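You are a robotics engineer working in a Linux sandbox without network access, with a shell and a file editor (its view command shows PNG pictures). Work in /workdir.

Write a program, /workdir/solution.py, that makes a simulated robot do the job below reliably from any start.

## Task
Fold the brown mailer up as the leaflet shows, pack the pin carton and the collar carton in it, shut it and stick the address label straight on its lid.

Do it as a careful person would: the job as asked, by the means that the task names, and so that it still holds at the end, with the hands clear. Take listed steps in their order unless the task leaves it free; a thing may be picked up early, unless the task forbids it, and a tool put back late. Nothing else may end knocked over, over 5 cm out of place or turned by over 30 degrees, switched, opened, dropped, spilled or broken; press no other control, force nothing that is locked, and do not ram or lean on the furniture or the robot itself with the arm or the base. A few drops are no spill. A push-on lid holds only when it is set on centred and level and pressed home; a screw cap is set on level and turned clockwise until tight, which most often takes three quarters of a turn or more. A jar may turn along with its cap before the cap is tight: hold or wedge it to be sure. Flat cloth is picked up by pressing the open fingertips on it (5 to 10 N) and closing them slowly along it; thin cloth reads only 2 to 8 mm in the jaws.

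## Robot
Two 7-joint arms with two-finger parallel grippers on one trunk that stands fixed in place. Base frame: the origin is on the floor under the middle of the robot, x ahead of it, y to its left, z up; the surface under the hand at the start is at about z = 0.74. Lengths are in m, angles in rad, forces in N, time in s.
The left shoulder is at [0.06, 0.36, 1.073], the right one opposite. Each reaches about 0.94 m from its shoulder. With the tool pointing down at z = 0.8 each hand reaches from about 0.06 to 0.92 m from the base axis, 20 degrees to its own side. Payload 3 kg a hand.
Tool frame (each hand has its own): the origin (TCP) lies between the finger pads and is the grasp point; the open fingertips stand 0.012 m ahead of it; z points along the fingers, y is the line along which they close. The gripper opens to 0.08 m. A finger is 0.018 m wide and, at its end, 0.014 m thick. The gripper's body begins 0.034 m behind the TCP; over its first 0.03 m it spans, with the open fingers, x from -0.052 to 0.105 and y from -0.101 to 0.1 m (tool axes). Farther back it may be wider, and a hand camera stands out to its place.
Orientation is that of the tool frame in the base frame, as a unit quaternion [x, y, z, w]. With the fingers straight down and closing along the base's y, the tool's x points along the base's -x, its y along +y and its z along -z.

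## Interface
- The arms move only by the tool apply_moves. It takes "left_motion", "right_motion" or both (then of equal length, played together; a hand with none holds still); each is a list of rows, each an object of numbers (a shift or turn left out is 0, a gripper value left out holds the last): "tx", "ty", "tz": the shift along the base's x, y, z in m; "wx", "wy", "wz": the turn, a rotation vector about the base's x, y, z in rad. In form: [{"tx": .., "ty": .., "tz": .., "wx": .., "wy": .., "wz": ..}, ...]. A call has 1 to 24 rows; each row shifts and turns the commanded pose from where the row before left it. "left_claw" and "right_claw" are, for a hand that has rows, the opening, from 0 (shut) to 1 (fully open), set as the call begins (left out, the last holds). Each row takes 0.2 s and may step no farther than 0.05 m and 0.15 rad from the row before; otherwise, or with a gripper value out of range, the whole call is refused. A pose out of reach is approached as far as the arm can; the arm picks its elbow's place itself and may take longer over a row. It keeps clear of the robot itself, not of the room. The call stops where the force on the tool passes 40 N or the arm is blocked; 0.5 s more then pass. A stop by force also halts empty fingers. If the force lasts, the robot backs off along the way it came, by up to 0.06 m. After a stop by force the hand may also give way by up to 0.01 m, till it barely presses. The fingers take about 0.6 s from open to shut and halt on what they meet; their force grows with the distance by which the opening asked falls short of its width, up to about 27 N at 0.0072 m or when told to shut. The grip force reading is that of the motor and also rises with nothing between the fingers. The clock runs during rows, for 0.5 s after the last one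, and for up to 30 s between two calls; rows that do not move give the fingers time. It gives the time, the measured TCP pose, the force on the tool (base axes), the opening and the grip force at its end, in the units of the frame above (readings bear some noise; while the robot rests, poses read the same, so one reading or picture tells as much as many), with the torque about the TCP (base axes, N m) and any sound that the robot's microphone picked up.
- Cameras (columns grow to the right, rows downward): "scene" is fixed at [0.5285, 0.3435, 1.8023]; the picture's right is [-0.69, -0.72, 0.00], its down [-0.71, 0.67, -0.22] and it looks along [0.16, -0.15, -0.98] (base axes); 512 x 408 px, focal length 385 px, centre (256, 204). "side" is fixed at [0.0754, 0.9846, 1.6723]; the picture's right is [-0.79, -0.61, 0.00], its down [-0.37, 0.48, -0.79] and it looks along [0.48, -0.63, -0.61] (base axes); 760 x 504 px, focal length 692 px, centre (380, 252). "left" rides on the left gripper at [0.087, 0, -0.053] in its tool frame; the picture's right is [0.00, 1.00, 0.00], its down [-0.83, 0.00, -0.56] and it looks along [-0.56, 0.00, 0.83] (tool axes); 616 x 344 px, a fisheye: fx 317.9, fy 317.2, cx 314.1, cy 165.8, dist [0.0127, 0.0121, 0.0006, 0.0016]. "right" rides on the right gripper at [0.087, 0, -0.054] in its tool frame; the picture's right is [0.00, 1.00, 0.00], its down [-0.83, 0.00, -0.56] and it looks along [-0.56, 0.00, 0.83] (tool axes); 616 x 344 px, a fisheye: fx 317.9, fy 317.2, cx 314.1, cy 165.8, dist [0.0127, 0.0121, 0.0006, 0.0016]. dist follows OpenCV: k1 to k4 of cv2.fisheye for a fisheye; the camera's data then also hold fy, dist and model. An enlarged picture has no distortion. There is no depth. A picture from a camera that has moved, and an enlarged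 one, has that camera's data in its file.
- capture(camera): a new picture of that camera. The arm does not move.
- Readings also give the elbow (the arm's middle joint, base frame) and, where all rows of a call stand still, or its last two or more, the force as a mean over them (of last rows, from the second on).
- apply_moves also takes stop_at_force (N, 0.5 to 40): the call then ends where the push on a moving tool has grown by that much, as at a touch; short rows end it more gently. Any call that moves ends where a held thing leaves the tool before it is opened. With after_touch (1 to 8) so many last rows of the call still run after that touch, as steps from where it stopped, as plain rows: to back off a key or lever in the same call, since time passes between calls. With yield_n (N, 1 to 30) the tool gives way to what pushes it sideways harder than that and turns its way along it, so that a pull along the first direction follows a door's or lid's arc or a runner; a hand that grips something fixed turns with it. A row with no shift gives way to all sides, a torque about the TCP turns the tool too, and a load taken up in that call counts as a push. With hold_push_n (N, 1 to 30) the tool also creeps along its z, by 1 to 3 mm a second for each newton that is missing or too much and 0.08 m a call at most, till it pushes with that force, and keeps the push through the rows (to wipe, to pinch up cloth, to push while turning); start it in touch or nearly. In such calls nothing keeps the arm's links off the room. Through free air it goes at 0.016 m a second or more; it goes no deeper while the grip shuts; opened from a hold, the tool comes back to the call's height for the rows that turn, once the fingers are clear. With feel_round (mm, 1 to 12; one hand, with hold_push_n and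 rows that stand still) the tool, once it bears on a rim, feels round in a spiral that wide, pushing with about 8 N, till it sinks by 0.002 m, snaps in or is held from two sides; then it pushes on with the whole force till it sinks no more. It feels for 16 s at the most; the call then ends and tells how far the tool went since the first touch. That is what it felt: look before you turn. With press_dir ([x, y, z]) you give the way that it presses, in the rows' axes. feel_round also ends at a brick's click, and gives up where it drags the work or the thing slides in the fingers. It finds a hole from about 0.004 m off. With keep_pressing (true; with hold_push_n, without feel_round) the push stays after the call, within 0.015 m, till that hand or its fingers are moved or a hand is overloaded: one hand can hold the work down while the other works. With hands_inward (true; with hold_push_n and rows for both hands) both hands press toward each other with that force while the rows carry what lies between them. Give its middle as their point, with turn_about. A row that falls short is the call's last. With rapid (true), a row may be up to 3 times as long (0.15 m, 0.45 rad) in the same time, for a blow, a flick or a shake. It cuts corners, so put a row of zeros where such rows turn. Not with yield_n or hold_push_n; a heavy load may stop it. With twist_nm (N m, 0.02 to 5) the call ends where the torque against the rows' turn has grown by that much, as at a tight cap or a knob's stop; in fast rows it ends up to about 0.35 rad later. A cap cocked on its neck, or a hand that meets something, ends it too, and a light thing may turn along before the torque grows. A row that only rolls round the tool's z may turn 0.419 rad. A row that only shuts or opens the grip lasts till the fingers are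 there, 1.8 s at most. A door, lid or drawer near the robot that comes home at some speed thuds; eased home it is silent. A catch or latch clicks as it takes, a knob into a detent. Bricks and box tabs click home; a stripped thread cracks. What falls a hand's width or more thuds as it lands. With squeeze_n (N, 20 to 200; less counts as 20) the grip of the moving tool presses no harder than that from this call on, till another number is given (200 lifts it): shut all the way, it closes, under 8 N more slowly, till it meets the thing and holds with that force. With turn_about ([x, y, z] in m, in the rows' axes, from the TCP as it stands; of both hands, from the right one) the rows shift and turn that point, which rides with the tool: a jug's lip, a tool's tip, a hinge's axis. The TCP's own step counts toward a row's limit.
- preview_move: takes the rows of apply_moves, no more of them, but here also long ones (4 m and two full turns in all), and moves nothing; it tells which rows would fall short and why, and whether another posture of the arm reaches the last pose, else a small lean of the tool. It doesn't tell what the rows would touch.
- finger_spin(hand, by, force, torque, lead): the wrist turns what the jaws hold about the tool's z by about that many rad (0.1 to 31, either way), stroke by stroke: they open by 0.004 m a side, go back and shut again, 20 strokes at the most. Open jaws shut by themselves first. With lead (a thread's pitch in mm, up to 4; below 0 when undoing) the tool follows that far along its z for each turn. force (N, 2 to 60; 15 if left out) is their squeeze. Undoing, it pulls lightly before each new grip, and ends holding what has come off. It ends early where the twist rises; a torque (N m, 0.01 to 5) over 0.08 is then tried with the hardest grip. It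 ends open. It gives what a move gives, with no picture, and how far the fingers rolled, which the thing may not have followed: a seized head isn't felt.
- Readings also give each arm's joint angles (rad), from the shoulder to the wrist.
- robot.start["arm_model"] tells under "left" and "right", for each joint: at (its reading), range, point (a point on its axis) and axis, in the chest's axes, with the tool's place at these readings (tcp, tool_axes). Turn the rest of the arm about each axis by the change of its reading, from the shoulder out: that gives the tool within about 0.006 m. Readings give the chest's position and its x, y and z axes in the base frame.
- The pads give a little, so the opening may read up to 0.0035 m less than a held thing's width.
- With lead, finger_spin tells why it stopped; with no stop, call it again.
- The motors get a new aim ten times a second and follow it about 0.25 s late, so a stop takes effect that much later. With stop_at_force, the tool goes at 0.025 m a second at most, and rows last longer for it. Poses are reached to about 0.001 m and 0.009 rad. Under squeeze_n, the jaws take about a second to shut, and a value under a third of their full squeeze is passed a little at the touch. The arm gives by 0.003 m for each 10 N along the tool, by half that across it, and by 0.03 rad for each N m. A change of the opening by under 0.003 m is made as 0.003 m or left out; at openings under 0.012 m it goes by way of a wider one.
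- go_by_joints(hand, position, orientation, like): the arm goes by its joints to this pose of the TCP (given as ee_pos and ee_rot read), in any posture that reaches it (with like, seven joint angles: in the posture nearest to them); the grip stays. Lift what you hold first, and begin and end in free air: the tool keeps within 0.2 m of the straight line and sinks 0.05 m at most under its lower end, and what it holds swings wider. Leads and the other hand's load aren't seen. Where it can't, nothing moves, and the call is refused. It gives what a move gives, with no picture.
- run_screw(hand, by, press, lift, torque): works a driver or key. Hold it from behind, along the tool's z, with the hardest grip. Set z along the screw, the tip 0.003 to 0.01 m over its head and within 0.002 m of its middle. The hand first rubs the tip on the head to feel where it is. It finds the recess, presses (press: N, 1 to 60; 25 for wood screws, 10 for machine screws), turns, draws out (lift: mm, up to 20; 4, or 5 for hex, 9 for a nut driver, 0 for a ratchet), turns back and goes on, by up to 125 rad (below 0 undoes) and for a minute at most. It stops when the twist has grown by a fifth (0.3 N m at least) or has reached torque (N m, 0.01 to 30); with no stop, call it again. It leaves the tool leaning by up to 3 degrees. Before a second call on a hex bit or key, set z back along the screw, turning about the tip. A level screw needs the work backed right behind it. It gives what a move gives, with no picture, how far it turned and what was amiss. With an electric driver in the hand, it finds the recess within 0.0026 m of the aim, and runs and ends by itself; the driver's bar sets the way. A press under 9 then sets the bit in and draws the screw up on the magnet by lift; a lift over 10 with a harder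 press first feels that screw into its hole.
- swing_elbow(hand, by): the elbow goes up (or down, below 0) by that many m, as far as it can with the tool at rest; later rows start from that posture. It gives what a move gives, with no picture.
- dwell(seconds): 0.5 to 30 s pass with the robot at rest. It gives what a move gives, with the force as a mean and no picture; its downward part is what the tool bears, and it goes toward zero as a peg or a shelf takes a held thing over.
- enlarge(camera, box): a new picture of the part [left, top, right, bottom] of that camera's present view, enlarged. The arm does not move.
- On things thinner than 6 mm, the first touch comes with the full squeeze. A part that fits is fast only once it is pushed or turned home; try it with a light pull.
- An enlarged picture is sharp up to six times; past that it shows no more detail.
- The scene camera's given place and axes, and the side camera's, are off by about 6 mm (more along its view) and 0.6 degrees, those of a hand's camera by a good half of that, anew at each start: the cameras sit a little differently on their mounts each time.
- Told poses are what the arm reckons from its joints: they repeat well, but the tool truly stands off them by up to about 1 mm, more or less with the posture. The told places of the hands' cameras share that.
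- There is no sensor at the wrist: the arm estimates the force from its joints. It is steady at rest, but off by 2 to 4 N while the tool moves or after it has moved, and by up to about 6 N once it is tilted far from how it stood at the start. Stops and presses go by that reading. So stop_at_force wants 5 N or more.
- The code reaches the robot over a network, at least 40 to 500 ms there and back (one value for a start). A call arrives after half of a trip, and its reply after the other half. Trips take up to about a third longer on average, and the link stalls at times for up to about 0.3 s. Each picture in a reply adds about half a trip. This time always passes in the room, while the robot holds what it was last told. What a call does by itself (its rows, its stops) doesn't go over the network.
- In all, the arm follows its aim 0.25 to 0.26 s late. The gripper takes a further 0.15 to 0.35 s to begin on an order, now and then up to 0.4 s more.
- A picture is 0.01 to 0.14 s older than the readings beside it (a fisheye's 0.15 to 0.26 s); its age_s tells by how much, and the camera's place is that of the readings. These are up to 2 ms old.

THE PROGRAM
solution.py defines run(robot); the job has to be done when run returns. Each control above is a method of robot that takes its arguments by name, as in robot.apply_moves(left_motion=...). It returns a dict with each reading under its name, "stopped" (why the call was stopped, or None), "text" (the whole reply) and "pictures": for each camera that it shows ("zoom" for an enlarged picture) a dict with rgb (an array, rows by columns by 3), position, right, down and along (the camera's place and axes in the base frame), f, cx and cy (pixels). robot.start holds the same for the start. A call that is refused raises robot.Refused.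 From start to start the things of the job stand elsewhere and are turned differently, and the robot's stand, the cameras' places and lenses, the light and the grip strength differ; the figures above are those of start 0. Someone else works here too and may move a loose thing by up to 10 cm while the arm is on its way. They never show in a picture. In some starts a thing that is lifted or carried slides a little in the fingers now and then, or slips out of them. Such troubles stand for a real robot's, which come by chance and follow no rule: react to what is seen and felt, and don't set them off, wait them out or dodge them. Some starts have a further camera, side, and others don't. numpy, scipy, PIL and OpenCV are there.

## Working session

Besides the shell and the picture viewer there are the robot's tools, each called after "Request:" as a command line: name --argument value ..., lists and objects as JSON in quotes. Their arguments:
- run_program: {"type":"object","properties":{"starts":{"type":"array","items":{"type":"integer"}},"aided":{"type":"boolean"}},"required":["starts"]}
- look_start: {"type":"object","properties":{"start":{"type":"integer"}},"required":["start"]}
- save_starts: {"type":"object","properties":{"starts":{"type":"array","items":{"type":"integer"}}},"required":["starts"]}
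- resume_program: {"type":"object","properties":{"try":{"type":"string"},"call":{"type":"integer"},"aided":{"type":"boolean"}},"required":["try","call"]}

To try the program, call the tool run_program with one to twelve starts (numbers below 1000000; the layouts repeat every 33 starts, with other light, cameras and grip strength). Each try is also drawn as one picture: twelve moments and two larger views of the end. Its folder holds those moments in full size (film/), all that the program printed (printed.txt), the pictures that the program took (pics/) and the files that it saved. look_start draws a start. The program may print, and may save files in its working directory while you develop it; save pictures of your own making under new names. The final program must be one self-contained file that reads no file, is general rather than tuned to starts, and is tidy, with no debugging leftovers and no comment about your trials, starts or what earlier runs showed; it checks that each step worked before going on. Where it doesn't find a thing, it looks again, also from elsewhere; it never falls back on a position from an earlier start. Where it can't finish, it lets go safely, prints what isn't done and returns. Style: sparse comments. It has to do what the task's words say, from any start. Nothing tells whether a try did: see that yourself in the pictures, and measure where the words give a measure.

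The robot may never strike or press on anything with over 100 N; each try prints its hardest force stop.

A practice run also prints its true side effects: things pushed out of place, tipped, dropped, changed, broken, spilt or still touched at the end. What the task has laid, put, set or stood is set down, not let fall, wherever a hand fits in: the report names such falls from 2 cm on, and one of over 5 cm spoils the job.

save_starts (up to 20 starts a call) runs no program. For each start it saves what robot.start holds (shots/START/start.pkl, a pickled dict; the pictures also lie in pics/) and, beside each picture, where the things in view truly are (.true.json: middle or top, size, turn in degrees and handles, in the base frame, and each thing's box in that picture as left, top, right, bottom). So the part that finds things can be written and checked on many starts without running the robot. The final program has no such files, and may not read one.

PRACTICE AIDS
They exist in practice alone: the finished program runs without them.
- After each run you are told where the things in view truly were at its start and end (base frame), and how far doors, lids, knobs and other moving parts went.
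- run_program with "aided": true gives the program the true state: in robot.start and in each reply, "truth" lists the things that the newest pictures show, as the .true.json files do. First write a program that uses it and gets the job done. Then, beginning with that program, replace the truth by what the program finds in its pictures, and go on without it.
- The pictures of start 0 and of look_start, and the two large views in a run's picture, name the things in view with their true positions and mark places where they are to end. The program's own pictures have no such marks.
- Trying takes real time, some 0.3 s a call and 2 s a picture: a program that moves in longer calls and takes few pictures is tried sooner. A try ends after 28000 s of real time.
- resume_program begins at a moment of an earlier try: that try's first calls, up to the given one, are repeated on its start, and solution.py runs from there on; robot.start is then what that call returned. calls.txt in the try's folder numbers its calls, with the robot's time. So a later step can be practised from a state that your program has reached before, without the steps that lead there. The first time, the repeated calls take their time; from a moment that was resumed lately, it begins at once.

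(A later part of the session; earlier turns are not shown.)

```bash
cd /workdir; ls dev runs; cat dev/lib0.py; cat dev/e5.py; cat dev/e6.py
```

```text
dev:
a.png
b.png
e1.py
e2.py
e3.py
e4.py
e5.py
e6.py
geom.py
kin.py
last.sh
lib0.py
rect.py
sheet0.png
sheet1.png
sheet2.png
show.sh
t1.py
table.py
tile.py

runs:
003_start2
004_start2
005_start18
006_start18
007_start18
008_start18
009_start18
010_start18
011_start20
012_start20
013_start20
014_start20
015_start20
import numpy as np, pickle, json, time, math
from PIL import Image
from scipy.spatial.transform import Rotation as Rot, Slerp
np.set_printoptions(precision=4,suppress=True,linewidth=200)
def unit(v):
    v=np.asarray(v,float); return v/np.linalg.norm(v)
def frame(z,y):
    z=unit(z); y=np.asarray(y,float); y=unit(y-z*(y@z)); return Rot.from_matrix(np.column_stack([np.cross(y,z),y,z]))
def rz(a): return Rot.from_rotvec([0,0,np.radians(a)])
class Bot:
    def __init__(s,robot):
        s.robot=robot; s.r=robot.start; s.truth={}; s.n=0; s.take(robot.start); s.sync()
    def take(s,r):
        if 'left_ee_pos' in r: s.r=r
        for t in r.get('truth',[]): s.truth[t['name'].replace('brown mailer ','')]=t
        return r
    def sync(s,hands=('left','right')):
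        if not hasattr(s,'cmd'): s.cmd={}
        for h in hands: s.cmd[h]=(np.array(s.r[h+'_ee_pos']),Rot.from_quat(s.r[h+'_ee_rot']))
    def rows(s,h,poses,step,turn):
        p,R=s.cmd[h]; out=[]
        for q,Q in poses:
            d=np.asarray(q)-p; w=(Q*R.inv()).as_rotvec()
            out.append((d,w,max(1,math.ceil(max(np.linalg.norm(d)/step,np.linalg.norm(w)/turn)-1e-6))))
            p,R=np.asarray(q),Q
        return out
    def go(s,left=None,right=None,step=0.04,turn=0.14,hold=0,**kw):
        P={h:(v if isinstance(v,list) else [v]) for h,v in (('left',left),('right',right)) if v is not None}
        segs={h:s.rows(h,v,step,turn) for h,v in P.items()}
        m=max(len(v) for v in segs.values())
        rows={h:[] for h in P}
        for i in range(m):
            n=max(v[i][2] for v in segs.values() if i<len(v))
            for h,v in segs.items():
                d,w=(v[i][0]/n,v[i][1]/n) if i<len(v) else (np.zeros(3),np.zeros(3))
                rows[h]+=[dict(zip(('tx','ty','tz','wx','wy','wz'),map(float,[*d,*w])))]*n
        for h in rows: rows[h]+=[{'tx':0.0}]*hold
        N=len(next(iter(rows.values())))
        for i in range(0,N,24):
            t=time.time()
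            r=s.take(s.robot.apply_moves(**{h+'_motion':v[i:i+24] for h,v in rows.items()},**kw)); s.n+=1
            s.real=time.time()-t
            for l in r['text'].split('\n'):
                if not l.startswith(('time','left_','right_','chest','left joints','right joints','stopped','stops so far')) and l.strip(): print('   >',l[:300])
            if r['stopped']:
                print('STOPPED',r['stopped'][:400] if 'limit' in r['stopped'] else r['stopped'][:60]); s.sync(P); return r
        for h,v in P.items(): s.cmd[h]=(np.array(v[-1][0],float),v[-1][1])
        return r
    def rep(s,tag='',M=None):
        r=s.r; R=(M or s.M).R.inv()
        f=lambda v:'['+' '.join(f'{x:.1f}' for x in v)+']'
        cur={t['name'].replace('brown mailer ',''):t for t in r.get('truth',[])}
        m=s.truth['brown mailer']; c=(M or s.M).inv(m['centre'])
        ab=lambda n:''.join(w[0] for w in n.split()) if n!='lid' else 'lid'
        print(f"[{s.n}] {tag} t={r['time']:.0f}",*[f"{h[0].upper()} e{f(R.apply(np.array(r[h+'_ee_pos'])-s.cmd[h][0])*1000)} F{f(R.apply(r[h+'_contact_force']))} w{r[h+'_grip_width']*1000:.0f}" for h in ('left','right')],f"M {c[0]:.0f},{c[1]:.0f},{c[2]:.0f} {m['yaw']-(M or s.M).yaw:.0f} t{m['tilt']}",' '.join(f"{ab(n)}={t['now']:.0f}" for n,t in sorted(cur.items()) if 'now' in t and abs(t['now'])>0.7))
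    def zoom(s,cam,pt,half,name):
        p=s.robot.start['pictures'][cam] if cam in s.robot.start['pictures'] else None
        d=np.asarray(pt)-p['position']; z=d@p['along']
        u=p['cx']+p['f']*(d@p['right'])/z; v=p['cy']+p['f']*(d@p['down'])/z; h=half*p['f']/z
        H,W=p['rgb'].shape[:2]
        r=s.take(s.robot.enlarge(camera=cam,box=[int(max(0,u-h)),int(max(0,v-h*H/W)),int(min(W,u+h)),int(min(H,v+h*H/W))])); s.n+=1
        Image.fromarray(r['pictures']['zoom']['rgb']).save(name+'.png')
        return r['pictures']['zoom']
class MF:
    """mailer frame, mm"""
    def __init__(s,c,yaw): s.c=np.array([c[0],c[1],0.74]); s.R=rz(yaw); s.yaw=yaw
    def pt(s,p): return s.c+s.R.apply(np.asarray(p,float)/1000)
    def inv(s,p): return s.R.inv().apply(np.asarray(p)-s.c)*1000
    def pose(s,p,Q,off=(0,0,12)):
        Q=s.R*Q; return s.pt(p)-Q.apply(np.asarray(off,float)/1000),Q
def rx(a): return Rot.from_rotvec([np.radians(a),0,0])
def ry(a): return Rot.from_rotvec([0,np.radians(a),0])
def down(camdir):
    """fingers down, camera toward this angle (deg) in the mailer frame"""
    return rz(camdir)*Rot.from_matrix(np.diag([1.,-1,-1]))
def mframe(B):
    t=B.truth['brown mailer']; B.M=MF(t['centre'],t['yaw']); return B.M
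def angles(B,*names):
    cur={t['name'].replace('brown mailer ',''):t for t in B.r.get('truth',[])}
    m=B.truth['brown mailer']
    print('    M',m['centre'],m['yaw'],m['tilt'],{n:t['now'] for n,t in cur.items() if 'now' in t and (abs(t['now'])>0.5 or n in names)})

def arc(r,a): return r*np.cos(np.radians(a)),r*np.sin(np.radians(a))
def done(): print('.\n'*2 + ' '*3000)
def snap(B,cam,name):
    p=B.take(B.robot.capture(camera=cam))['pictures'][cam]; B.n+=1; Image.fromarray(p['rgb']).save(name+'.png'); return p
def run(robot):
    B=Bot(robot); M=mframe(B)
    QH=rx(-35)*down(90)
    def P(y,z,lean): return M.pose([0,y,z],rx(lean)*down(-90),(-9,0,12))
    B.go(right=M.pose([0,25,60],QH),left=P(-125,60,0),left_claw=0.6,right_claw=0.6); B.rep('above')
    B.go(right=M.pose([0,25,14],QH),left=P(-120,8,0))
    B.go(right=B.cmd['right'],hold=10,hold_push_n=25,keep_pressing=True,press_dir=[0,0,-1]); B.rep('press')
    for k,(ov,l0) in enumerate([(5,0),(8,0)]):
        M=mframe(B)
        B.go(left=P(-118,4,0))
        B.go(left=P(-118,-1,l0),step=0.0008,hold=2); B.rep('table')
        B.go(left=P(-118,0.6,l0),step=0.0008,hold=2); B.rep('off')
        B.go(left=P(-114+ov,0.6,l0),step=0.001,hold=2); B.rep('push')
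        for a in (4,8,15,25,35,45,60):
            u,v=arc(62.6-ov,a); s,c=np.sin(np.radians(a)),np.cos(np.radians(a))
            lean=min(max(l0,(a-8)*1.2),30)
            B.go(left=P(-51.4-u-1.5*s,v+0.6,lean),hold=2,step=0.003,turn=0.05); B.rep(f'a {a}')
            if a>8 and B.truth['front wall']['now']<2: break
        if B.truth['front wall']['now']>30:
            B.zoom('side',M.pt([0,-50,30]),0.16,'s0')
        B.go(left=P(-135,max(v,20),lean),hold=2,step=0.01); B.rep(f'release')
        if B.truth['front wall']['now']>10:
            B.go(left=B.cmd['left'],hold=20); B.rep('later'); break
def run(robot):
    B=Bot(robot); M=mframe(B)
    def P(r,a,lean):
        u,v=arc(r,a); s,c=np.sin(np.radians(a)),np.cos(np.radians(a))
        return M.pose([0,-51.4-u-1.5*s,1.5+v-1.5*c],rx(lean)*down(-90),(-9,0,12))
    lean=lambda a: np.interp(a,[0,30,60,90,150],[30,30,50,55,25])
    QH=rx(-45)*down(90)
    B.go(right=M.pose([0,25,20],rx(-35)*down(90)))
    B.go(right=M.pose([0,85,12],QH))
    B.go(right=M.pose([0,85,2],QH),step=0.001,hold=2); B.rep('press')
    B.go(left=[P(70,22,30),P(58,26,30)],step=0.005)
    def sweep(a,b,tag,hold=2):
        B.go(left=[P(np.interp(x,[26,50],[58,52]),x,lean(x)) for x in np.linspace(a,b,int(abs(b-a)/5)+2)],step=0.02,hold=hold); B.rep(tag)
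    sweep(26,90,'90'); sweep(90,135,'135'); sweep(135,60,'back')
    for t in (3,10,30,30):
        sweep(60,135,'135',0); B.take(robot.dwell(seconds=t)); sweep(135,65,f'back after {t}')
    B.take(robot.dwell(seconds=30)); B.rep('rest')
    sweep(65,140,'140'); sweep(140,145,'145'); sweep(145,150,'150'); sweep(150,155,'155')
    B.take(robot.dwell(seconds=10))
    snap(B,'left','c0')
    sweep(155,65,'back')
    # reverse
    Q=down(-90)
    B.go(left=M.pose([0,-80,90],rx(30)*Q),left_claw=0); B.go(left=M.pose([0,-25,90],Q)); B.go(left=M.pose([0,-25,45],Q))
    for y,z in ((-62,42),(-76,30)):
        B.go(left=M.pose([0,y,z],Q),step=0.01,hold=2); B.rep('out')
        B.go(left=M.pose([0,-25,45],Q),step=0.01,hold=2); B.rep('in')
```

```bash
cd /workdir; cat dev/kin.py; cat dev/table.py; python3 dev/table.py; cat dev/last.sh dev/show.sh dev/tile.py
```

```text
import numpy as np,pickle
from scipy.spatial.transform import Rotation as Rot
S0=pickle.load(open('/workdir/shots/18/start.pkl','rb'))
CH=np.array([0,0,1.073])
def _R(a,t):
    K=np.array([[0,-a[2],a[1]],[a[2],0,-a[0]],[-a[1],a[0],0]]); return np.eye(3)+np.sin(t)*K+(1-np.cos(t))*K@K
class Arm:
    def __init__(s,h,S=S0):
        m=S['arm_model'][h]; s.h=h
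        s.q0=np.array(m['at']); s.lim=np.array(m['range']); s.P=np.array(m['point'])+CH; s.A=np.array(m['axis']); s.A/=np.linalg.norm(s.A,axis=1)[:,None]
        s.tcp=np.array(m['tcp'])+CH; s.T=np.array(m['tool_axes']).T
    def fk(s,q):
        R=np.eye(3); t=np.zeros(3); P=[];A=[]
        for i in range(7):
            p=R@s.P[i]+t; a=R@s.A[i]; P.append(p);A.append(a)
            Ri=_R(a,q[i]-s.q0[i]); R=Ri@R; t=Ri@(t-p)+p
        return R@s.tcp+t,R@s.T,np.array(P),np.array(A)
    def ik(s,p,Q,q=None,n=80,null=0.0):
        q=(s.q0 if q is None else q).copy(); Rm=Q.as_matrix()
        for it in range(n):
            x,R,P,A=s.fk(q)
            e=np.r_[p-x,0.3*Rot.from_matrix(Rm@R.T).as_rotvec()]
            if np.linalg.norm(e)<2e-4: break
            J=np.vstack([np.cross(A,x-P).T,0.3*A.T])
            free=np.ones(7,bool)
            for _ in range(3):
                Jf=J*free; dq=Jf.T@np.linalg.solve(Jf@Jf.T+1e-4*np.eye(6),e)
                bad=((q<=s.lim[:,0]+1e-9)&(dq<0))|((q>=s.lim[:,1]-1e-9)&(dq>0))
                if not bad.any(): break
                free&=~bad
            dq*=min(1,0.3/max(1e-9,np.abs(dq).max()))
            q=np.clip(q+dq,s.lim[:,0],s.lim[:,1])
        return q,np.linalg.norm(e)
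    def track(s,poses,q=None):
        q=s.q0 if q is None else q; out=[]
        for p,Q in poses:
            x,R,_,_=s.fk(q); R=Rot.from_matrix(R); w=(Q*R.inv()).as_rotvec()
            n=int(max(np.linalg.norm(p-x)/0.05,np.linalg.norm(w)/0.15))+1
            for k in range(1,n+1): q,e=s.ik(x+(p-x)*k/n,Rot.from_rotvec(w*k/n)*R,q,n=20)
            out.append((q,e))
        return out
    def margin(s,q): return np.minimum(q-s.lim[:,0],s.lim[:,1]-q)
import json,glob,pickle
for s in range(33):
    T={}
    for f in glob.glob(f'shots/{s}/pics/*.true.json'):
        for t in json.load(open(f))['things']: T[t['name']]=t
    st=pickle.load(open(f'shots/{s}/start.pkl','rb'))
    print(s,list(st['pictures']), 'L',st['left_ee_pos'],'R',st['right_ee_pos'],st['chest position'])
    for n in ['brown mailer','pin carton','collar carton','label feeder','address label']:
        t=T.get(n)
        if t: print('    ',n,t['centre'],t['size'],t['yaw'])
    print('    other',[n for n in T if not n.startswith('brown mailer') and n not in ['pin carton','collar carton','label feeder','address label']])
0 ['scene', 'right', 'left', 'side'] L [0.5226, 0.3879, 0.9889] R [0.481, -0.0653, 0.9993] [-0.0001, 0.0002, 1.0731]
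     brown mailer [0.655, 0.072, 0.741] [0.176, 0.103, 0.003] -52.0
     pin carton [0.814, 0.398, 0.75] [0.086, 0.048, 0.02] -130.0
     collar carton [0.764, 0.516, 0.749] [0.07, 0.044, 0.019] 116.0
     label feeder [0.676, -0.198, 0.777] [0.12, 0.118, 0.075] -97.0
     address label [0.631, -0.193, 0.815] [0.056, 0.076, 0.0] -97.0
    other []
1 ['scene', 'right', 'left', 'side'] L [0.5319, 0.2756, 1.0677] R [0.5764, -0.1883, 1.0374] [0.0001, 0.0001, 1.0731]
     brown mailer [0.5, -0.035, 0.741] [0.176, 0.103, 0.003] 119.0
     pin carton [0.412, 0.279, 0.75] [0.086, 0.048, 0.02] -164.0
     collar carton [0.696, 0.303, 0.749] [0.07, 0.044, 0.019] -18.0
     label feeder [0.481, -0.369, 0.777] [0.12, 0.118, 0.075] -86.0
     address label [0.436, -0.372, 0.815] [0.056, 0.076, 0.0] -86.0
    other []
2 ['scene', 'right', 'left', 'side'] L [0.4703, 0.4894, 1.0352] R [0.4855, 0.0051, 1.0453] [0.0001, 0.0001, 1.0728]
     brown mailer [0.637, 0.24, 0.741] [0.176, 0.103, 0.003] -171.0
     pin carton [0.539, 0.488, 0.75] [0.086, 0.048, 0.02] 40.0
     collar carton [0.634, 0.409, 0.749] [0.07, 0.044, 0.019] 93.0
     address label [0.787, -0.199, 0.815] [0.056, 0.076, 0.0] -61.0
    other []
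3 ['scene', 'right', 'left', 'side'] L [0.488, 0.3322, 1.0476] R [0.4836, -0.0411, 1.0258] [-0.0001, -0.0, 1.0729]
     brown mailer [0.609, 0.137, 0.741] [0.176, 0.103, 0.003] -115.0
     pin carton [0.682, 0.469, 0.75] [0.086, 0.048, 0.02] -78.0
     collar carton [0.784, 0.421, 0.749] [0.07, 0.044, 0.019] 118.0
     address label [0.71, -0.268, 0.815] [0.056, 0.076, 0.0] -66.0
    other []
4 ['scene', 'right', 'left', 'side'] L [0.4691, 0.2383, 1.0196] R [0.4779, -0.1973, 1.0708] [-0.0001, -0.0002, 1.0732]
     brown mailer [0.617, -0.047, 0.742] [0.176, 0.103, 0.003] 149.0
     pin carton [0.542, 0.286, 0.75] [0.086, 0.048, 0.02] 29.0
     collar carton [0.516, 0.395, 0.749] [0.07, 0.044, 0.019] 51.0
     address label [0.648, -0.369, 0.815] [0.056, 0.076, 0.0] -87.0
    other []
5 ['scene', 'right', 'left', 'side'] L [0.4524, 0.302, 1.0314] R [0.5714, -0.1084, 1.0846] [-0.0, -0.0002, 1.0732]
     brown mailer [0.599, 0.022, 0.741] [0.176, 0.103, 0.003] -107.0
     pin carton [0.521, 0.267, 0.75] [0.086, 0.048, 0.02] 110.0
     collar carton [0.749, 0.346, 0.749] [0.07, 0.044, 0.019] 139.0
     label feeder [0.659, -0.224, 0.777] [0.12, 0.118, 0.075] -124.0
     address label [0.621, -0.199, 0.815] [0.056, 0.076, 0.0] -124.0
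    other []
6 ['scene', 'right', 'left', 'side'] L [0.4508, 0.281, 1.0678] R [0.4077, -0.047, 1.0537] [-0.0001, 0.0001, 1.073]
     brown mailer [0.513, 0.049, 0.741] [0.176, 0.103, 0.003] -108.0
     pin carton [0.611, 0.304, 0.75] [0.086, 0.048, 0.02] -82.0
     collar carton [0.604, 0.448, 0.749] [0.07, 0.044, 0.019] 35.0
     address label [0.675, -0.221, 0.815] [0.056, 0.076, 0.0] -88.0
    other []
7 ['scene', 'right', 'left', 'side'] L [0.5217, 0.3, 1.0016] R [0.6647, -0.1975, 1.0474] [-0.0001, 0.0001, 1.0731]
     brown mailer [0.582, 0.001, 0.741] [0.176, 0.103, 0.003] -99.0
     pin carton [0.525, 0.266, 0.75] [0.086, 0.048, 0.02] 53.0
     collar carton [0.665, 0.375, 0.749] [0.07, 0.044, 0.019] 124.0
     label feeder [0.715, -0.382, 0.777] [0.12, 0.118, 0.075] -100.0
     address label [0.671, -0.374, 0.815] [0.056, 0.076, 0.0] -100.0
    other []
8 ['scene', 'right', 'left', 'side'] L [0.5141, 0.3841, 1.0448] R [0.5252, -0.0353, 1.0622] [-0.0001, 0.0001, 1.0729]
     brown mailer [0.588, 0.051, 0.741] [0.176, 0.103, 0.003] -1.0
     pin carton [0.532, 0.484, 0.75] [0.086, 0.048, 0.02] -138.0
     collar carton [0.434, 0.456, 0.749] [0.07, 0.044, 0.019] 104.0
     label feeder [0.621, -0.245, 0.777] [0.12, 0.118, 0.075] -90.0
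     address label [0.576, -0.245, 0.815] [0.056, 0.076, 0.0] -90.0
    other []
9 ['scene', 'right', 'left', 'side'] L [0.4906, 0.3873, 0.9787] R [0.658, -0.14, 1.0427] [-0.0002, 0.0002, 1.0729]
     brown mailer [0.63, 0.128, 0.741] [0.176, 0.103, 0.003] 94.0
     pin carton [0.581, 0.402, 0.75] [0.086, 0.048, 0.02] -166.0
     collar carton [0.743, 0.406, 0.749] [0.07, 0.044, 0.019] 87.0
     label feeder [0.612, -0.236, 0.777] [0.12, 0.118, 0.075] -79.0
     address label [0.568, -0.244, 0.815] [0.056, 0.076, 0.0] -79.0
    other []
10 ['scene', 'right', 'left', 'side'] L [0.5211, 0.374, 1.0288] R [0.5145, -0.0339, 1.0247] [-0.0001, -0.0, 1.073]
     brown mailer [0.641, 0.169, 0.741] [0.176, 0.103, 0.003] 151.0
     pin carton [0.637, 0.461, 0.75] [0.086, 0.048, 0.02] 51.0
     collar carton [0.741, 0.361, 0.749] [0.07, 0.044, 0.019] 44.0
     address label [0.606, -0.232, 0.815] [0.056, 0.076, 0.0] -91.0
    other []
11 ['scene', 'right', 'left', 'side'] L [0.459, 0.3394, 1.0089] R [0.4074, -0.0518, 1.0814] [-0.0, -0.0, 1.073]
     brown mailer [0.62, 0.12, 0.741] [0.176, 0.103, 0.003] -124.0
     pin carton [0.6, 0.49, 0.75] [0.086, 0.048, 0.02] 36.0
     collar carton [0.768, 0.419, 0.749] [0.07, 0.044, 0.019] 150.0
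     address label [0.78, -0.236, 0.815] [0.056, 0.076, 0.0] -63.0
    other []
12 ['scene', 'right', 'left', 'side'] L [0.5608, 0.3232, 1.0568] R [0.5959, -0.1717, 1.0784] [0.0001, 0.0001, 1.0729]
     brown mailer [0.508, 0.077, 0.741] [0.176, 0.103, 0.003] -73.0
     pin carton [0.564, 0.371, 0.75] [0.086, 0.048, 0.02] -6.0
     collar carton [0.746, 0.293, 0.749] [0.07, 0.044, 0.019] -119.0
     label feeder [0.653, -0.278, 0.777] [0.12, 0.118, 0.075] -98.0
     address label [0.609, -0.272, 0.815] [0.056, 0.076, 0.0] -98.0
    other []
13 ['scene', 'right', 'left', 'side'] L [0.6196, 0.2959, 1.037] R [0.5531, -0.305, 0.9916] [-0.0, 0.0, 1.0729]
     brown mailer [0.531, -0.104, 0.741] [0.176, 0.103, 0.003] -22.0
     pin carton [0.482, 0.311, 0.75] [0.086, 0.048, 0.02] -90.0
     collar carton [0.575, 0.305, 0.749] [0.07, 0.044, 0.019] 40.0
     label feeder [0.515, -0.334, 0.777] [0.12, 0.118, 0.075] -50.0
     address label [0.481, -0.363, 0.815] [0.056, 0.076, 0.0] -50.0
    other []
14 ['scene', 'right', 'left', 'side'] L [0.3811, 0.415, 0.9892] R [0.4845, 0.0251, 1.0306] [-0.0001, -0.0002, 1.0732]
     brown mailer [0.603, 0.239, 0.741] [0.176, 0.103, 0.003] -73.0
     pin carton [0.76, 0.581, 0.75] [0.086, 0.048, 0.02] 121.0
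     collar carton [0.644, 0.453, 0.749] [0.07, 0.044, 0.019] -80.0
     label feeder [0.678, -0.194, 0.777] [0.12, 0.118, 0.075] -95.0
     address label [0.634, -0.19, 0.815] [0.056, 0.076, 0.0] -95.0
    other []
15 ['scene', 'right', 'left', 'side'] L [0.467, 0.3582, 1.0831] R [0.5833, -0.1154, 1.0747] [0.0002, -0.0001, 1.0729]
     brown mailer [0.483, 0.077, 0.741] [0.176, 0.103, 0.003] -62.0
     pin carton [0.494, 0.377, 0.75] [0.086, 0.048, 0.02] 22.0
     collar carton [0.623, 0.404, 0.749] [0.07, 0.044, 0.019] 180.0
     label feeder [0.677, -0.228, 0.777] [0.12, 0.118, 0.075] -76.0
     address label [0.633, -0.239, 0.815] [0.056, 0.076, 0.0] -76.0
    other []
16 ['scene', 'right', 'left', 'side'] L [0.4767, 0.347, 1.0301] R [0.5652, -0.107, 0.9932] [0.0001, -0.0001, 1.073]
     brown mailer [0.489, 0.067, 0.741] [0.176, 0.103, 0.003] -105.0
     pin carton [0.475, 0.474, 0.75] [0.086, 0.048, 0.02] -140.0
     collar carton [0.687, 0.289, 0.749] [0.07, 0.044, 0.019] -47.0
     label feeder [0.527, -0.203, 0.777] [0.12, 0.118, 0.075] -73.0
     address label [0.484, -0.216, 0.815] [0.056, 0.076, 0.0] -73.0
    other []
17 ['scene', 'right', 'left', 'side'] L [0.5563, 0.3438, 1.0069] R [0.6222, -0.2134, 1.0111] [-0.0001, 0.0002, 1.073]
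     brown mailer [0.762, 0.017, 0.741] [0.176, 0.103, 0.003] 79.0
     pin carton [0.678, 0.36, 0.75] [0.086, 0.048, 0.02] 104.0
     collar carton [0.625, 0.223, 0.749] [0.07, 0.044, 0.019] 50.0
     label feeder [0.806, -0.329, 0.777] [0.12, 0.118, 0.075] -83.0
     address label [0.761, -0.335, 0.815] [0.056, 0.076, 0.0] -83.0
    other []
18 ['scene', 'right', 'left', 'side'] L [0.4907, 0.2172, 1.0578] R [0.5584, -0.1799, 1.0511] [-0.0, -0.0001, 1.0731]
     brown mailer [0.581, -0.004, 0.741] [0.176, 0.103, 0.003] -91.0
     pin carton [0.771, 0.396, 0.75] [0.086, 0.048, 0.02] -111.0
     collar carton [0.664, 0.344, 0.749] [0.07, 0.044, 0.019] -103.0
     label feeder [0.705, -0.317, 0.777] [0.12, 0.118, 0.075] -76.0
     address label [0.662, -0.328, 0.815] [0.056, 0.076, 0.0] -76.0
    other []
19 ['scene', 'right', 'left', 'side'] L [0.5144, 0.3747, 1.0671] R [0.4812, -0.0614, 0.9926] [0.0, 0.0, 1.0729]
     brown mailer [0.569, 0.086, 0.741] [0.176, 0.103, 0.003] 167.0
     pin carton [0.495, 0.419, 0.75] [0.086, 0.048, 0.02] -113.0
     collar carton [0.642, 0.264, 0.749] [0.07, 0.044, 0.019] 175.0
     address label [0.665, -0.298, 0.815] [0.056, 0.076, 0.0] -72.0
    other []
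20 ['scene', 'right', 'left', 'side'] L [0.4753, 0.2857, 0.9907] R [0.5344, -0.1228, 0.9771] [-0.0001, -0.0001, 1.0731]
     brown mailer [0.579, 0.04, 0.741] [0.176, 0.103, 0.003] -162.0
     pin carton [0.508, 0.348, 0.75] [0.086, 0.048, 0.02] -19.0
     collar carton [0.666, 0.304, 0.749] [0.07, 0.044, 0.019] 103.0
     label feeder [0.634, -0.327, 0.777] [0.12, 0.118, 0.075] -55.0
     address label [0.598, -0.353, 0.815] [0.056, 0.076, 0.0] -55.0
    other []
21 ['scene', 'right', 'left', 'side'] L [0.6129, 0.3359, 1.0486] R [0.5958, -0.1221, 0.9989] [-0.0001, 0.0001, 1.0731]
     brown mailer [0.561, 0.055, 0.741] [0.176, 0.103, 0.003] -104.0
     pin carton [0.636, 0.404, 0.75] [0.086, 0.048, 0.02] -104.0
     collar carton [0.757, 0.262, 0.749] [0.07, 0.044, 0.019] 137.0
     label feeder [0.688, -0.314, 0.777] [0.12, 0.118, 0.075] -81.0
     address label [0.643, -0.321, 0.815] [0.056, 0.076, 0.0] -81.0
    other []
22 ['scene', 'right', 'left', 'side'] L [0.4905, 0.393, 0.9961] R [0.4092, -0.0352, 1.0643] [-0.0001, 0.0001, 1.073]
     brown mailer [0.638, 0.187, 0.741] [0.176, 0.103, 0.003] -35.0
     pin carton [0.531, 0.405, 0.75] [0.086, 0.048, 0.02] -151.0
     collar carton [0.796, 0.471, 0.749] [0.07, 0.044, 0.019] -180.0
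     label feeder [0.652, -0.144, 0.777] [0.12, 0.118, 0.075] -75.0
     address label [0.608, -0.156, 0.815] [0.056, 0.076, 0.0] -75.0
    other []
23 ['scene', 'right', 'left', 'side'] L [0.5001, 0.261, 1.0346] R [0.5951, -0.2095, 1.0499] [0.0001, -0.0, 1.073]
     brown mailer [0.517, -0.037, 0.741] [0.176, 0.103, 0.003] -132.0
     pin carton [0.448, 0.312, 0.75] [0.086, 0.048, 0.02] -155.0
     collar carton [0.462, 0.183, 0.749] [0.07, 0.044, 0.019] 148.0
     label feeder [0.678, -0.38, 0.777] [0.12, 0.118, 0.075] -115.0
     address label [0.637, -0.361, 0.815] [0.056, 0.076, 0.0] -115.0
    other []
24 ['scene', 'right', 'left', 'side'] L [0.5175, 0.3, 1.0389] R [0.5706, -0.1069, 1.0298] [0.0001, -0.0, 1.0731]
     brown mailer [0.647, 0.074, 0.741] [0.176, 0.103, 0.003] 109.0
     pin carton [0.621, 0.402, 0.75] [0.086, 0.048, 0.02] 172.0
     collar carton [0.479, 0.26, 0.749] [0.07, 0.044, 0.019] -150.0
     label feeder [0.64, -0.231, 0.777] [0.12, 0.118, 0.075] -61.0
     address label [0.601, -0.253, 0.815] [0.056, 0.076, 0.0] -61.0
    other []
25 ['scene', 'right', 'left', 'side'] L [0.5956, 0.2984, 1.083] R [0.5109, -0.1739, 1.0755] [-0.0001, 0.0, 1.0731]
     brown mailer [0.534, -0.007, 0.741] [0.176, 0.103, 0.003] -75.0
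     pin carton [0.581, 0.3, 0.75] [0.086, 0.048, 0.02] 58.0
     collar carton [0.48, 0.336, 0.749] [0.07, 0.044, 0.019] -125.0
     address label [0.731, -0.239, 0.815] [0.056, 0.076, 0.0] -102.0
    other []
26 ['scene', 'right', 'left', 'side'] L [0.5366, 0.2085, 1.0673] R [0.5281, -0.2352, 1.0288] [-0.0, 0.0, 1.073]
     brown mailer [0.586, -0.028, 0.741] [0.176, 0.103, 0.003] 42.0
     pin carton [0.771, 0.272, 0.75] [0.086, 0.048, 0.02] 159.0
     collar carton [0.596, 0.242, 0.749] [0.07, 0.044, 0.019] 73.0
     address label [0.763, -0.416, 0.815] [0.056, 0.076, 0.0] -82.0
    other []
27 ['scene', 'right', 'left', 'side'] L [0.6623, 0.1971, 1.0209] R [0.4993, -0.3543, 1.0063] [0.0, 0.0, 1.073]
     brown mailer [0.539, -0.177, 0.741] [0.176, 0.103, 0.003] -34.0
     pin carton [0.46, 0.176, 0.75] [0.086, 0.048, 0.02] 136.0
     collar carton [0.665, 0.209, 0.749] [0.07, 0.044, 0.019] 32.0
     label feeder [0.682, -0.396, 0.777] [0.12, 0.118, 0.075] -101.0
     address label [0.637, -0.387, 0.815] [0.056, 0.076, 0.0] -101.0
    other ['leaflet']
28 ['scene', 'right', 'left', 'side'] L [0.4653, 0.2383, 1.0661] R [0.587, -0.1902, 1.0188] [0.0, 0.0, 1.073]
     brown mailer [0.579, -0.011, 0.741] [0.176, 0.103, 0.003] -34.0
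     pin carton [0.591, 0.329, 0.75] [0.086, 0.048, 0.02] 95.0
     collar carton [0.555, 0.467, 0.749] [0.07, 0.044, 0.019] 70.0
     label feeder [0.559, -0.253, 0.777] [0.12, 0.118, 0.075] -102.0
     address label [0.515, -0.244, 0.815] [0.056, 0.076, 0.0] -102.0
    other []
29 ['scene', 'right', 'left', 'side'] L [0.4, 0.3574, 0.9802] R [0.4801, -0.0713, 0.9776] [-0.0001, 0.0, 1.073]
     brown mailer [0.549, 0.14, 0.741] [0.176, 0.103, 0.003] 141.0
     pin carton [0.556, 0.499, 0.75] [0.086, 0.048, 0.02] -60.0
     collar carton [0.578, 0.396, 0.749] [0.07, 0.044, 0.019] -171.0
     address label [0.704, -0.22, 0.815] [0.056, 0.076, 0.0] -104.0
    other []
30 ['scene', 'right', 'left', 'side'] L [0.5146, 0.368, 1.0694] R [0.5843, -0.0317, 0.9908] [-0.0001, -0.0001, 1.073]
     brown mailer [0.639, 0.178, 0.741] [0.176, 0.103, 0.003] 124.0
     pin carton [0.568, 0.478, 0.75] [0.086, 0.048, 0.02] -89.0
     collar carton [0.938, 0.34, 0.749] [0.07, 0.044, 0.019] -26.0
     label feeder [0.688, -0.122, 0.777] [0.12, 0.118, 0.075] -74.0
     address label [0.644, -0.135, 0.815] [0.056, 0.076, 0.0] -74.0
    other []
31 ['scene', 'right', 'left', 'side'] L [0.5012, 0.3136, 1.0626] R [0.5981, -0.1774, 1.0573] [-0.0002, -0.0, 1.0731]
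     brown mailer [0.671, 0.037, 0.741] [0.176, 0.103, 0.003] 142.0
     pin carton [0.644, 0.329, 0.75] [0.086, 0.048, 0.02] 32.0
     collar carton [0.752, 0.261, 0.749] [0.07, 0.044, 0.019] -151.0
     label feeder [0.668, -0.352, 0.777] [0.12, 0.118, 0.075] -81.0
     address label [0.624, -0.359, 0.815] [0.056, 0.076, 0.0] -81.0
    other []
32 ['scene', 'right', 'left', 'side'] L [0.5764, 0.3402, 1.0544] R [0.596, -0.1232, 1.0526] [0.0002, 0.0001, 1.0731]
     brown mailer [0.525, 0.106, 0.741] [0.176, 0.103, 0.003] 147.0
     pin carton [0.667, 0.398, 0.75] [0.086, 0.048, 0.02] 56.0
     collar carton [0.465, 0.355, 0.749] [0.07, 0.044, 0.019] 161.0
     label feeder [0.734, -0.331, 0.777] [0.12, 0.118, 0.075] -60.0
     address label [0.695, -0.353, 0.815] [0.056, 0.076, 0.0] -60.0
    other []
ls -d /workdir/runs/* | tail -1
d=$(/workdir/dev/last.sh); grep -v '^[ .]*$' $d/printed.txt | cut -c1-260
import sys,glob
from PIL import Image, ImageDraw
# usage: tile.py cols width files...
cols=int(sys.argv[1]); w=int(sys.argv[2]); fs=sys.argv[3:]
ims=[Image.open(f).convert('RGB') for f in fs]
ims=[i.resize((w,int(i.height*w/i.width)),Image.LANCZOS) for i in ims]
h=max(i.height for i in ims)
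W=Image.new('RGB',(w*cols,h*((len(ims)+cols-1)//cols)))
for k,(i,f) in enumerate(zip(ims,fs)):
    ImageDraw.Draw(i).text((3,3),f.split('/')[-1][:-4],fill=(255,255,0)); W.paste(i,((k%cols)*w,(k//cols)*h))
W.save('/workdir/dev/a.png')
```

View /workdir/start0/pics/000_side.png

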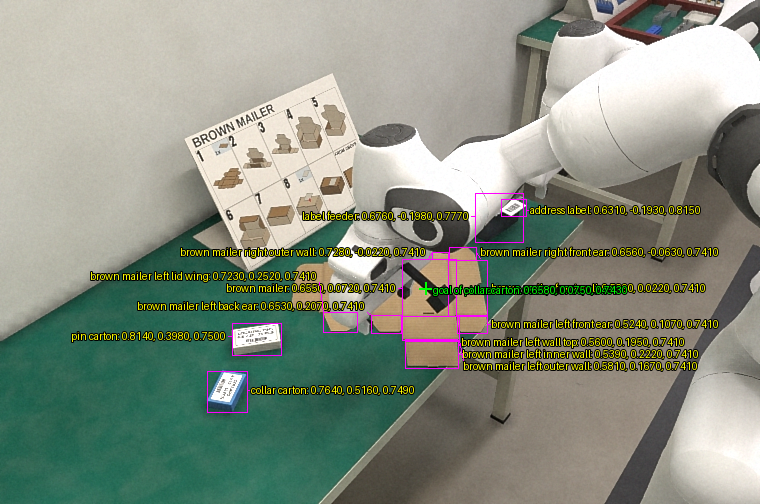

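```bash
cd /workdir; python3 -c "
import json
d=json.load(open('shots/20/pics/000_scene.true.json'))
for t in d['things']: print(t)
print({k:v for k,v in d.items() if k!='things'})
"; ls runs/*/*.png | head -40; cat runs/013_start20/calls.txt | head -50
```

```text
{'name': 'brown mailer', 'centre': [0.579, 0.04, 0.741], 'size': [0.176, 0.103, 0.003], 'yaw': -162.0, 'tilt': 0, 'foot_top_z': [0.74, 0.743], 'box': [276, 201, 329, 271]}
{'name': 'pin carton', 'centre': [0.508, 0.348, 0.75], 'size': [0.086, 0.048, 0.02], 'yaw': -19.0, 'tilt': 0, 'foot_top_z': [0.74, 0.76], 'box': [397, 197, 424, 231]}
{'name': 'brown mailer inside', 'top': [0.581, 0.036, 0.743], 'size': [0.132, 0.076], 'yaw': -162.0}
{'name': 'collar carton', 'centre': [0.666, 0.304, 0.749], 'size': [0.07, 0.044, 0.019], 'yaw': 103.0, 'tilt': 0, 'foot_top_z': [0.74, 0.759], 'box': [382, 260, 412, 280]}
{'name': 'address label', 'centre': [0.598, -0.353, 0.815], 'size': [0.056, 0.076, 0.0], 'yaw': -55.0, 'tilt': 0, 'foot_top_z': [0.815, 0.816], 'box': [142, 218, 174, 253]}
{'name': 'brown mailer right lid wing', 'centre': [0.536, -0.148, 0.741], 'handles': [[0.517, -0.164, 0.741]], 'moves': 'turns', 'axis': [-0.31, 0.95, 0.0], 'pivot': [0.557, -0.139, 0.741], 'now': 0.0, 'shut_open': [90.0, 0.0], 'box': [225, 216, 255, 230]}
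{'name': 'brown mailer right back ear', 'centre': [0.503, -0.071, 0.741], 'handles': [[0.485, -0.073, 0.741]], 'moves': 'turns', 'axis': [-0.31, 0.95, 0.0], 'pivot': [0.525, -0.066, 0.741], 'now': 0.0, 'shut_open': [90.0, 0.0], 'box': [255, 212, 275, 218]}
{'name': 'brown mailer lid', 'centre': [0.631, -0.116, 0.741], 'moves': 'turns', 'axis': [-0.95, -0.31, 0.0], 'pivot': [0.615, -0.069, 0.741], 'now': -0.0, 'shut_open': [90.0, 0.0], 'box': [223, 221, 271, 283]}
{'name': 'brown mailer back wall', 'centre': [0.605, -0.039, 0.741], 'moves': 'turns', 'axis': [-0.95, -0.31, 0.0], 'pivot': [0.595, -0.009, 0.741], 'now': -0.0, 'shut_open': [90.0, 0.0], 'box': [255, 212, 294, 276]}
{'name': 'brown mailer tuck flap', 'centre': [0.655, -0.19, 0.741], 'handles': [[0.661, -0.209, 0.741]], 'moves': 'turns', 'axis': [-0.95, -0.31, 0.0], 'pivot': [0.646, -0.164, 0.741], 'now': -0.0, 'shut_open': [90.0, 0.0], 'box': [206, 232, 237, 286]}
{'name': 'brown mailer right outer wall', 'centre': [0.465, 0.002, 0.741], 'moves': 'turns', 'axis': [-0.31, 0.95, 0.0], 'pivot': [0.495, 0.012, 0.741], 'now': -0.0, 'shut_open': [90.0, 0.0], 'box': [273, 181, 310, 208]}
{'name': 'brown mailer right wall top', 'centre': [0.432, -0.009, 0.741], 'moves': 'turns', 'axis': [-0.31, 0.95, 0.0], 'pivot': [0.436, -0.007, 0.741], 'now': -0.0, 'shut_open': [90.0, 0.0], 'box': [270, 179, 302, 190]}
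{'name': 'brown mailer right inner wall', 'centre': [0.4, -0.019, 0.741], 'handles': [[0.378, -0.026, 0.741]], 'moves': 'turns', 'axis': [-0.31, 0.95, 0.0], 'pivot': [0.429, -0.01, 0.741], 'now': -0.0, 'shut_open': [90.0, 0.0], 'box': [265, 160, 302, 188]}
{'name': 'label feeder', 'centre': [0.634, -0.327, 0.777], 'size': [0.12, 0.118, 0.075], 'yaw': -55.0, 'tilt': 0, 'foot_top_z': [0.74, 0.815], 'box': [139, 221, 201, 281]}
{'name': 'brown mailer left lid wing', 'centre': [0.726, -0.085, 0.741], 'handles': [[0.751, -0.087, 0.741]], 'moves': 'turns', 'axis': [0.31, -0.95, 0.0], 'pivot': [0.703, -0.091, 0.741], 'now': 0.0, 'shut_open': [90.0, 0.0], 'box': [240, 274, 271, 300]}
{'name': 'brown mailer front wall', 'centre': [0.553, 0.118, 0.741], 'moves': 'turns', 'axis': [0.95, 0.31, 0.0], 'pivot': [0.563, 0.089, 0.741], 'now': 0.0, 'shut_open': [90.0, 0.0], 'box': [310, 196, 350, 259]}
{'time_s': 0.0}
runs/003_start2/film.png
runs/004_start2/film.png
runs/004_start2/z_blank.png
runs/004_start2/z_blankA.png
runs/004_start2/z_blankB.png
runs/004_start2/z_feed.png
runs/004_start2/z_leaf.png
runs/004_start2/z_leafA.png
runs/004_start2/z_leafB.png
runs/005_start18/film.png
runs/005_start18/h0.png
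runs/005_start18/h1.png
runs/005_start18/h2.png
runs/005_start18/h3.png
runs/005_start18/h4.png
runs/005_start18/h5.png
runs/005_start18/h6.png
runs/006_start18/film.png
runs/006_start18/s0.png
runs/007_start18/film.png
runs/007_start18/s0.png
runs/008_start18/film.png
runs/008_start18/s0.png
runs/009_start18/film.png
runs/009_start18/s0.png
runs/009_start18/s1.png
runs/010_start18/c0.png
runs/010_start18/c1.png
runs/010_start18/film.png
runs/011_start20/film.png
runs/012_start20/film.png
runs/013_start20/film.png
runs/013_start20/s0.png
runs/014_start20/film.png
runs/015_start20/c0.png
runs/015_start20/film.png
1 3.4 s apply_moves
2 4.5 s apply_moves
3 7.3 s apply_moves
4 8.2 s apply_moves
5 10.6 s apply_moves
6 12.0 s apply_moves
7 14.9 s apply_moves
8 16.3 s apply_moves
9 17.8 s apply_moves
10 19.4 s apply_moves
11 21.5 s apply_moves
12 23.3 s apply_moves
13 25.2 s apply_moves
14 27.2 s apply_moves
15 29.4 s apply_moves
16 30.9 s apply_moves
17 33.3 s apply_moves
18 34.8 s apply_moves
19 38.2 s apply_moves
20 39.6 s apply_moves
21 41.0 s apply_moves
22 42.8 s apply_moves
23 44.9 s apply_moves
24 46.7 s apply_moves
25 48.5 s apply_moves
26 50.5 s apply_moves
27 50.7 s enlarge
28 53.4 s apply_moves
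29 58.2 s apply_moves
```

```bash
cd /workdir; python3 dev/tile.py 2 640 runs/004_start2/z_leafA.png runs/004_start2/z_leafB.png runs/004_start2/z_blank.png runs/004_start2/z_feed.png
```

```text
(no output)
```

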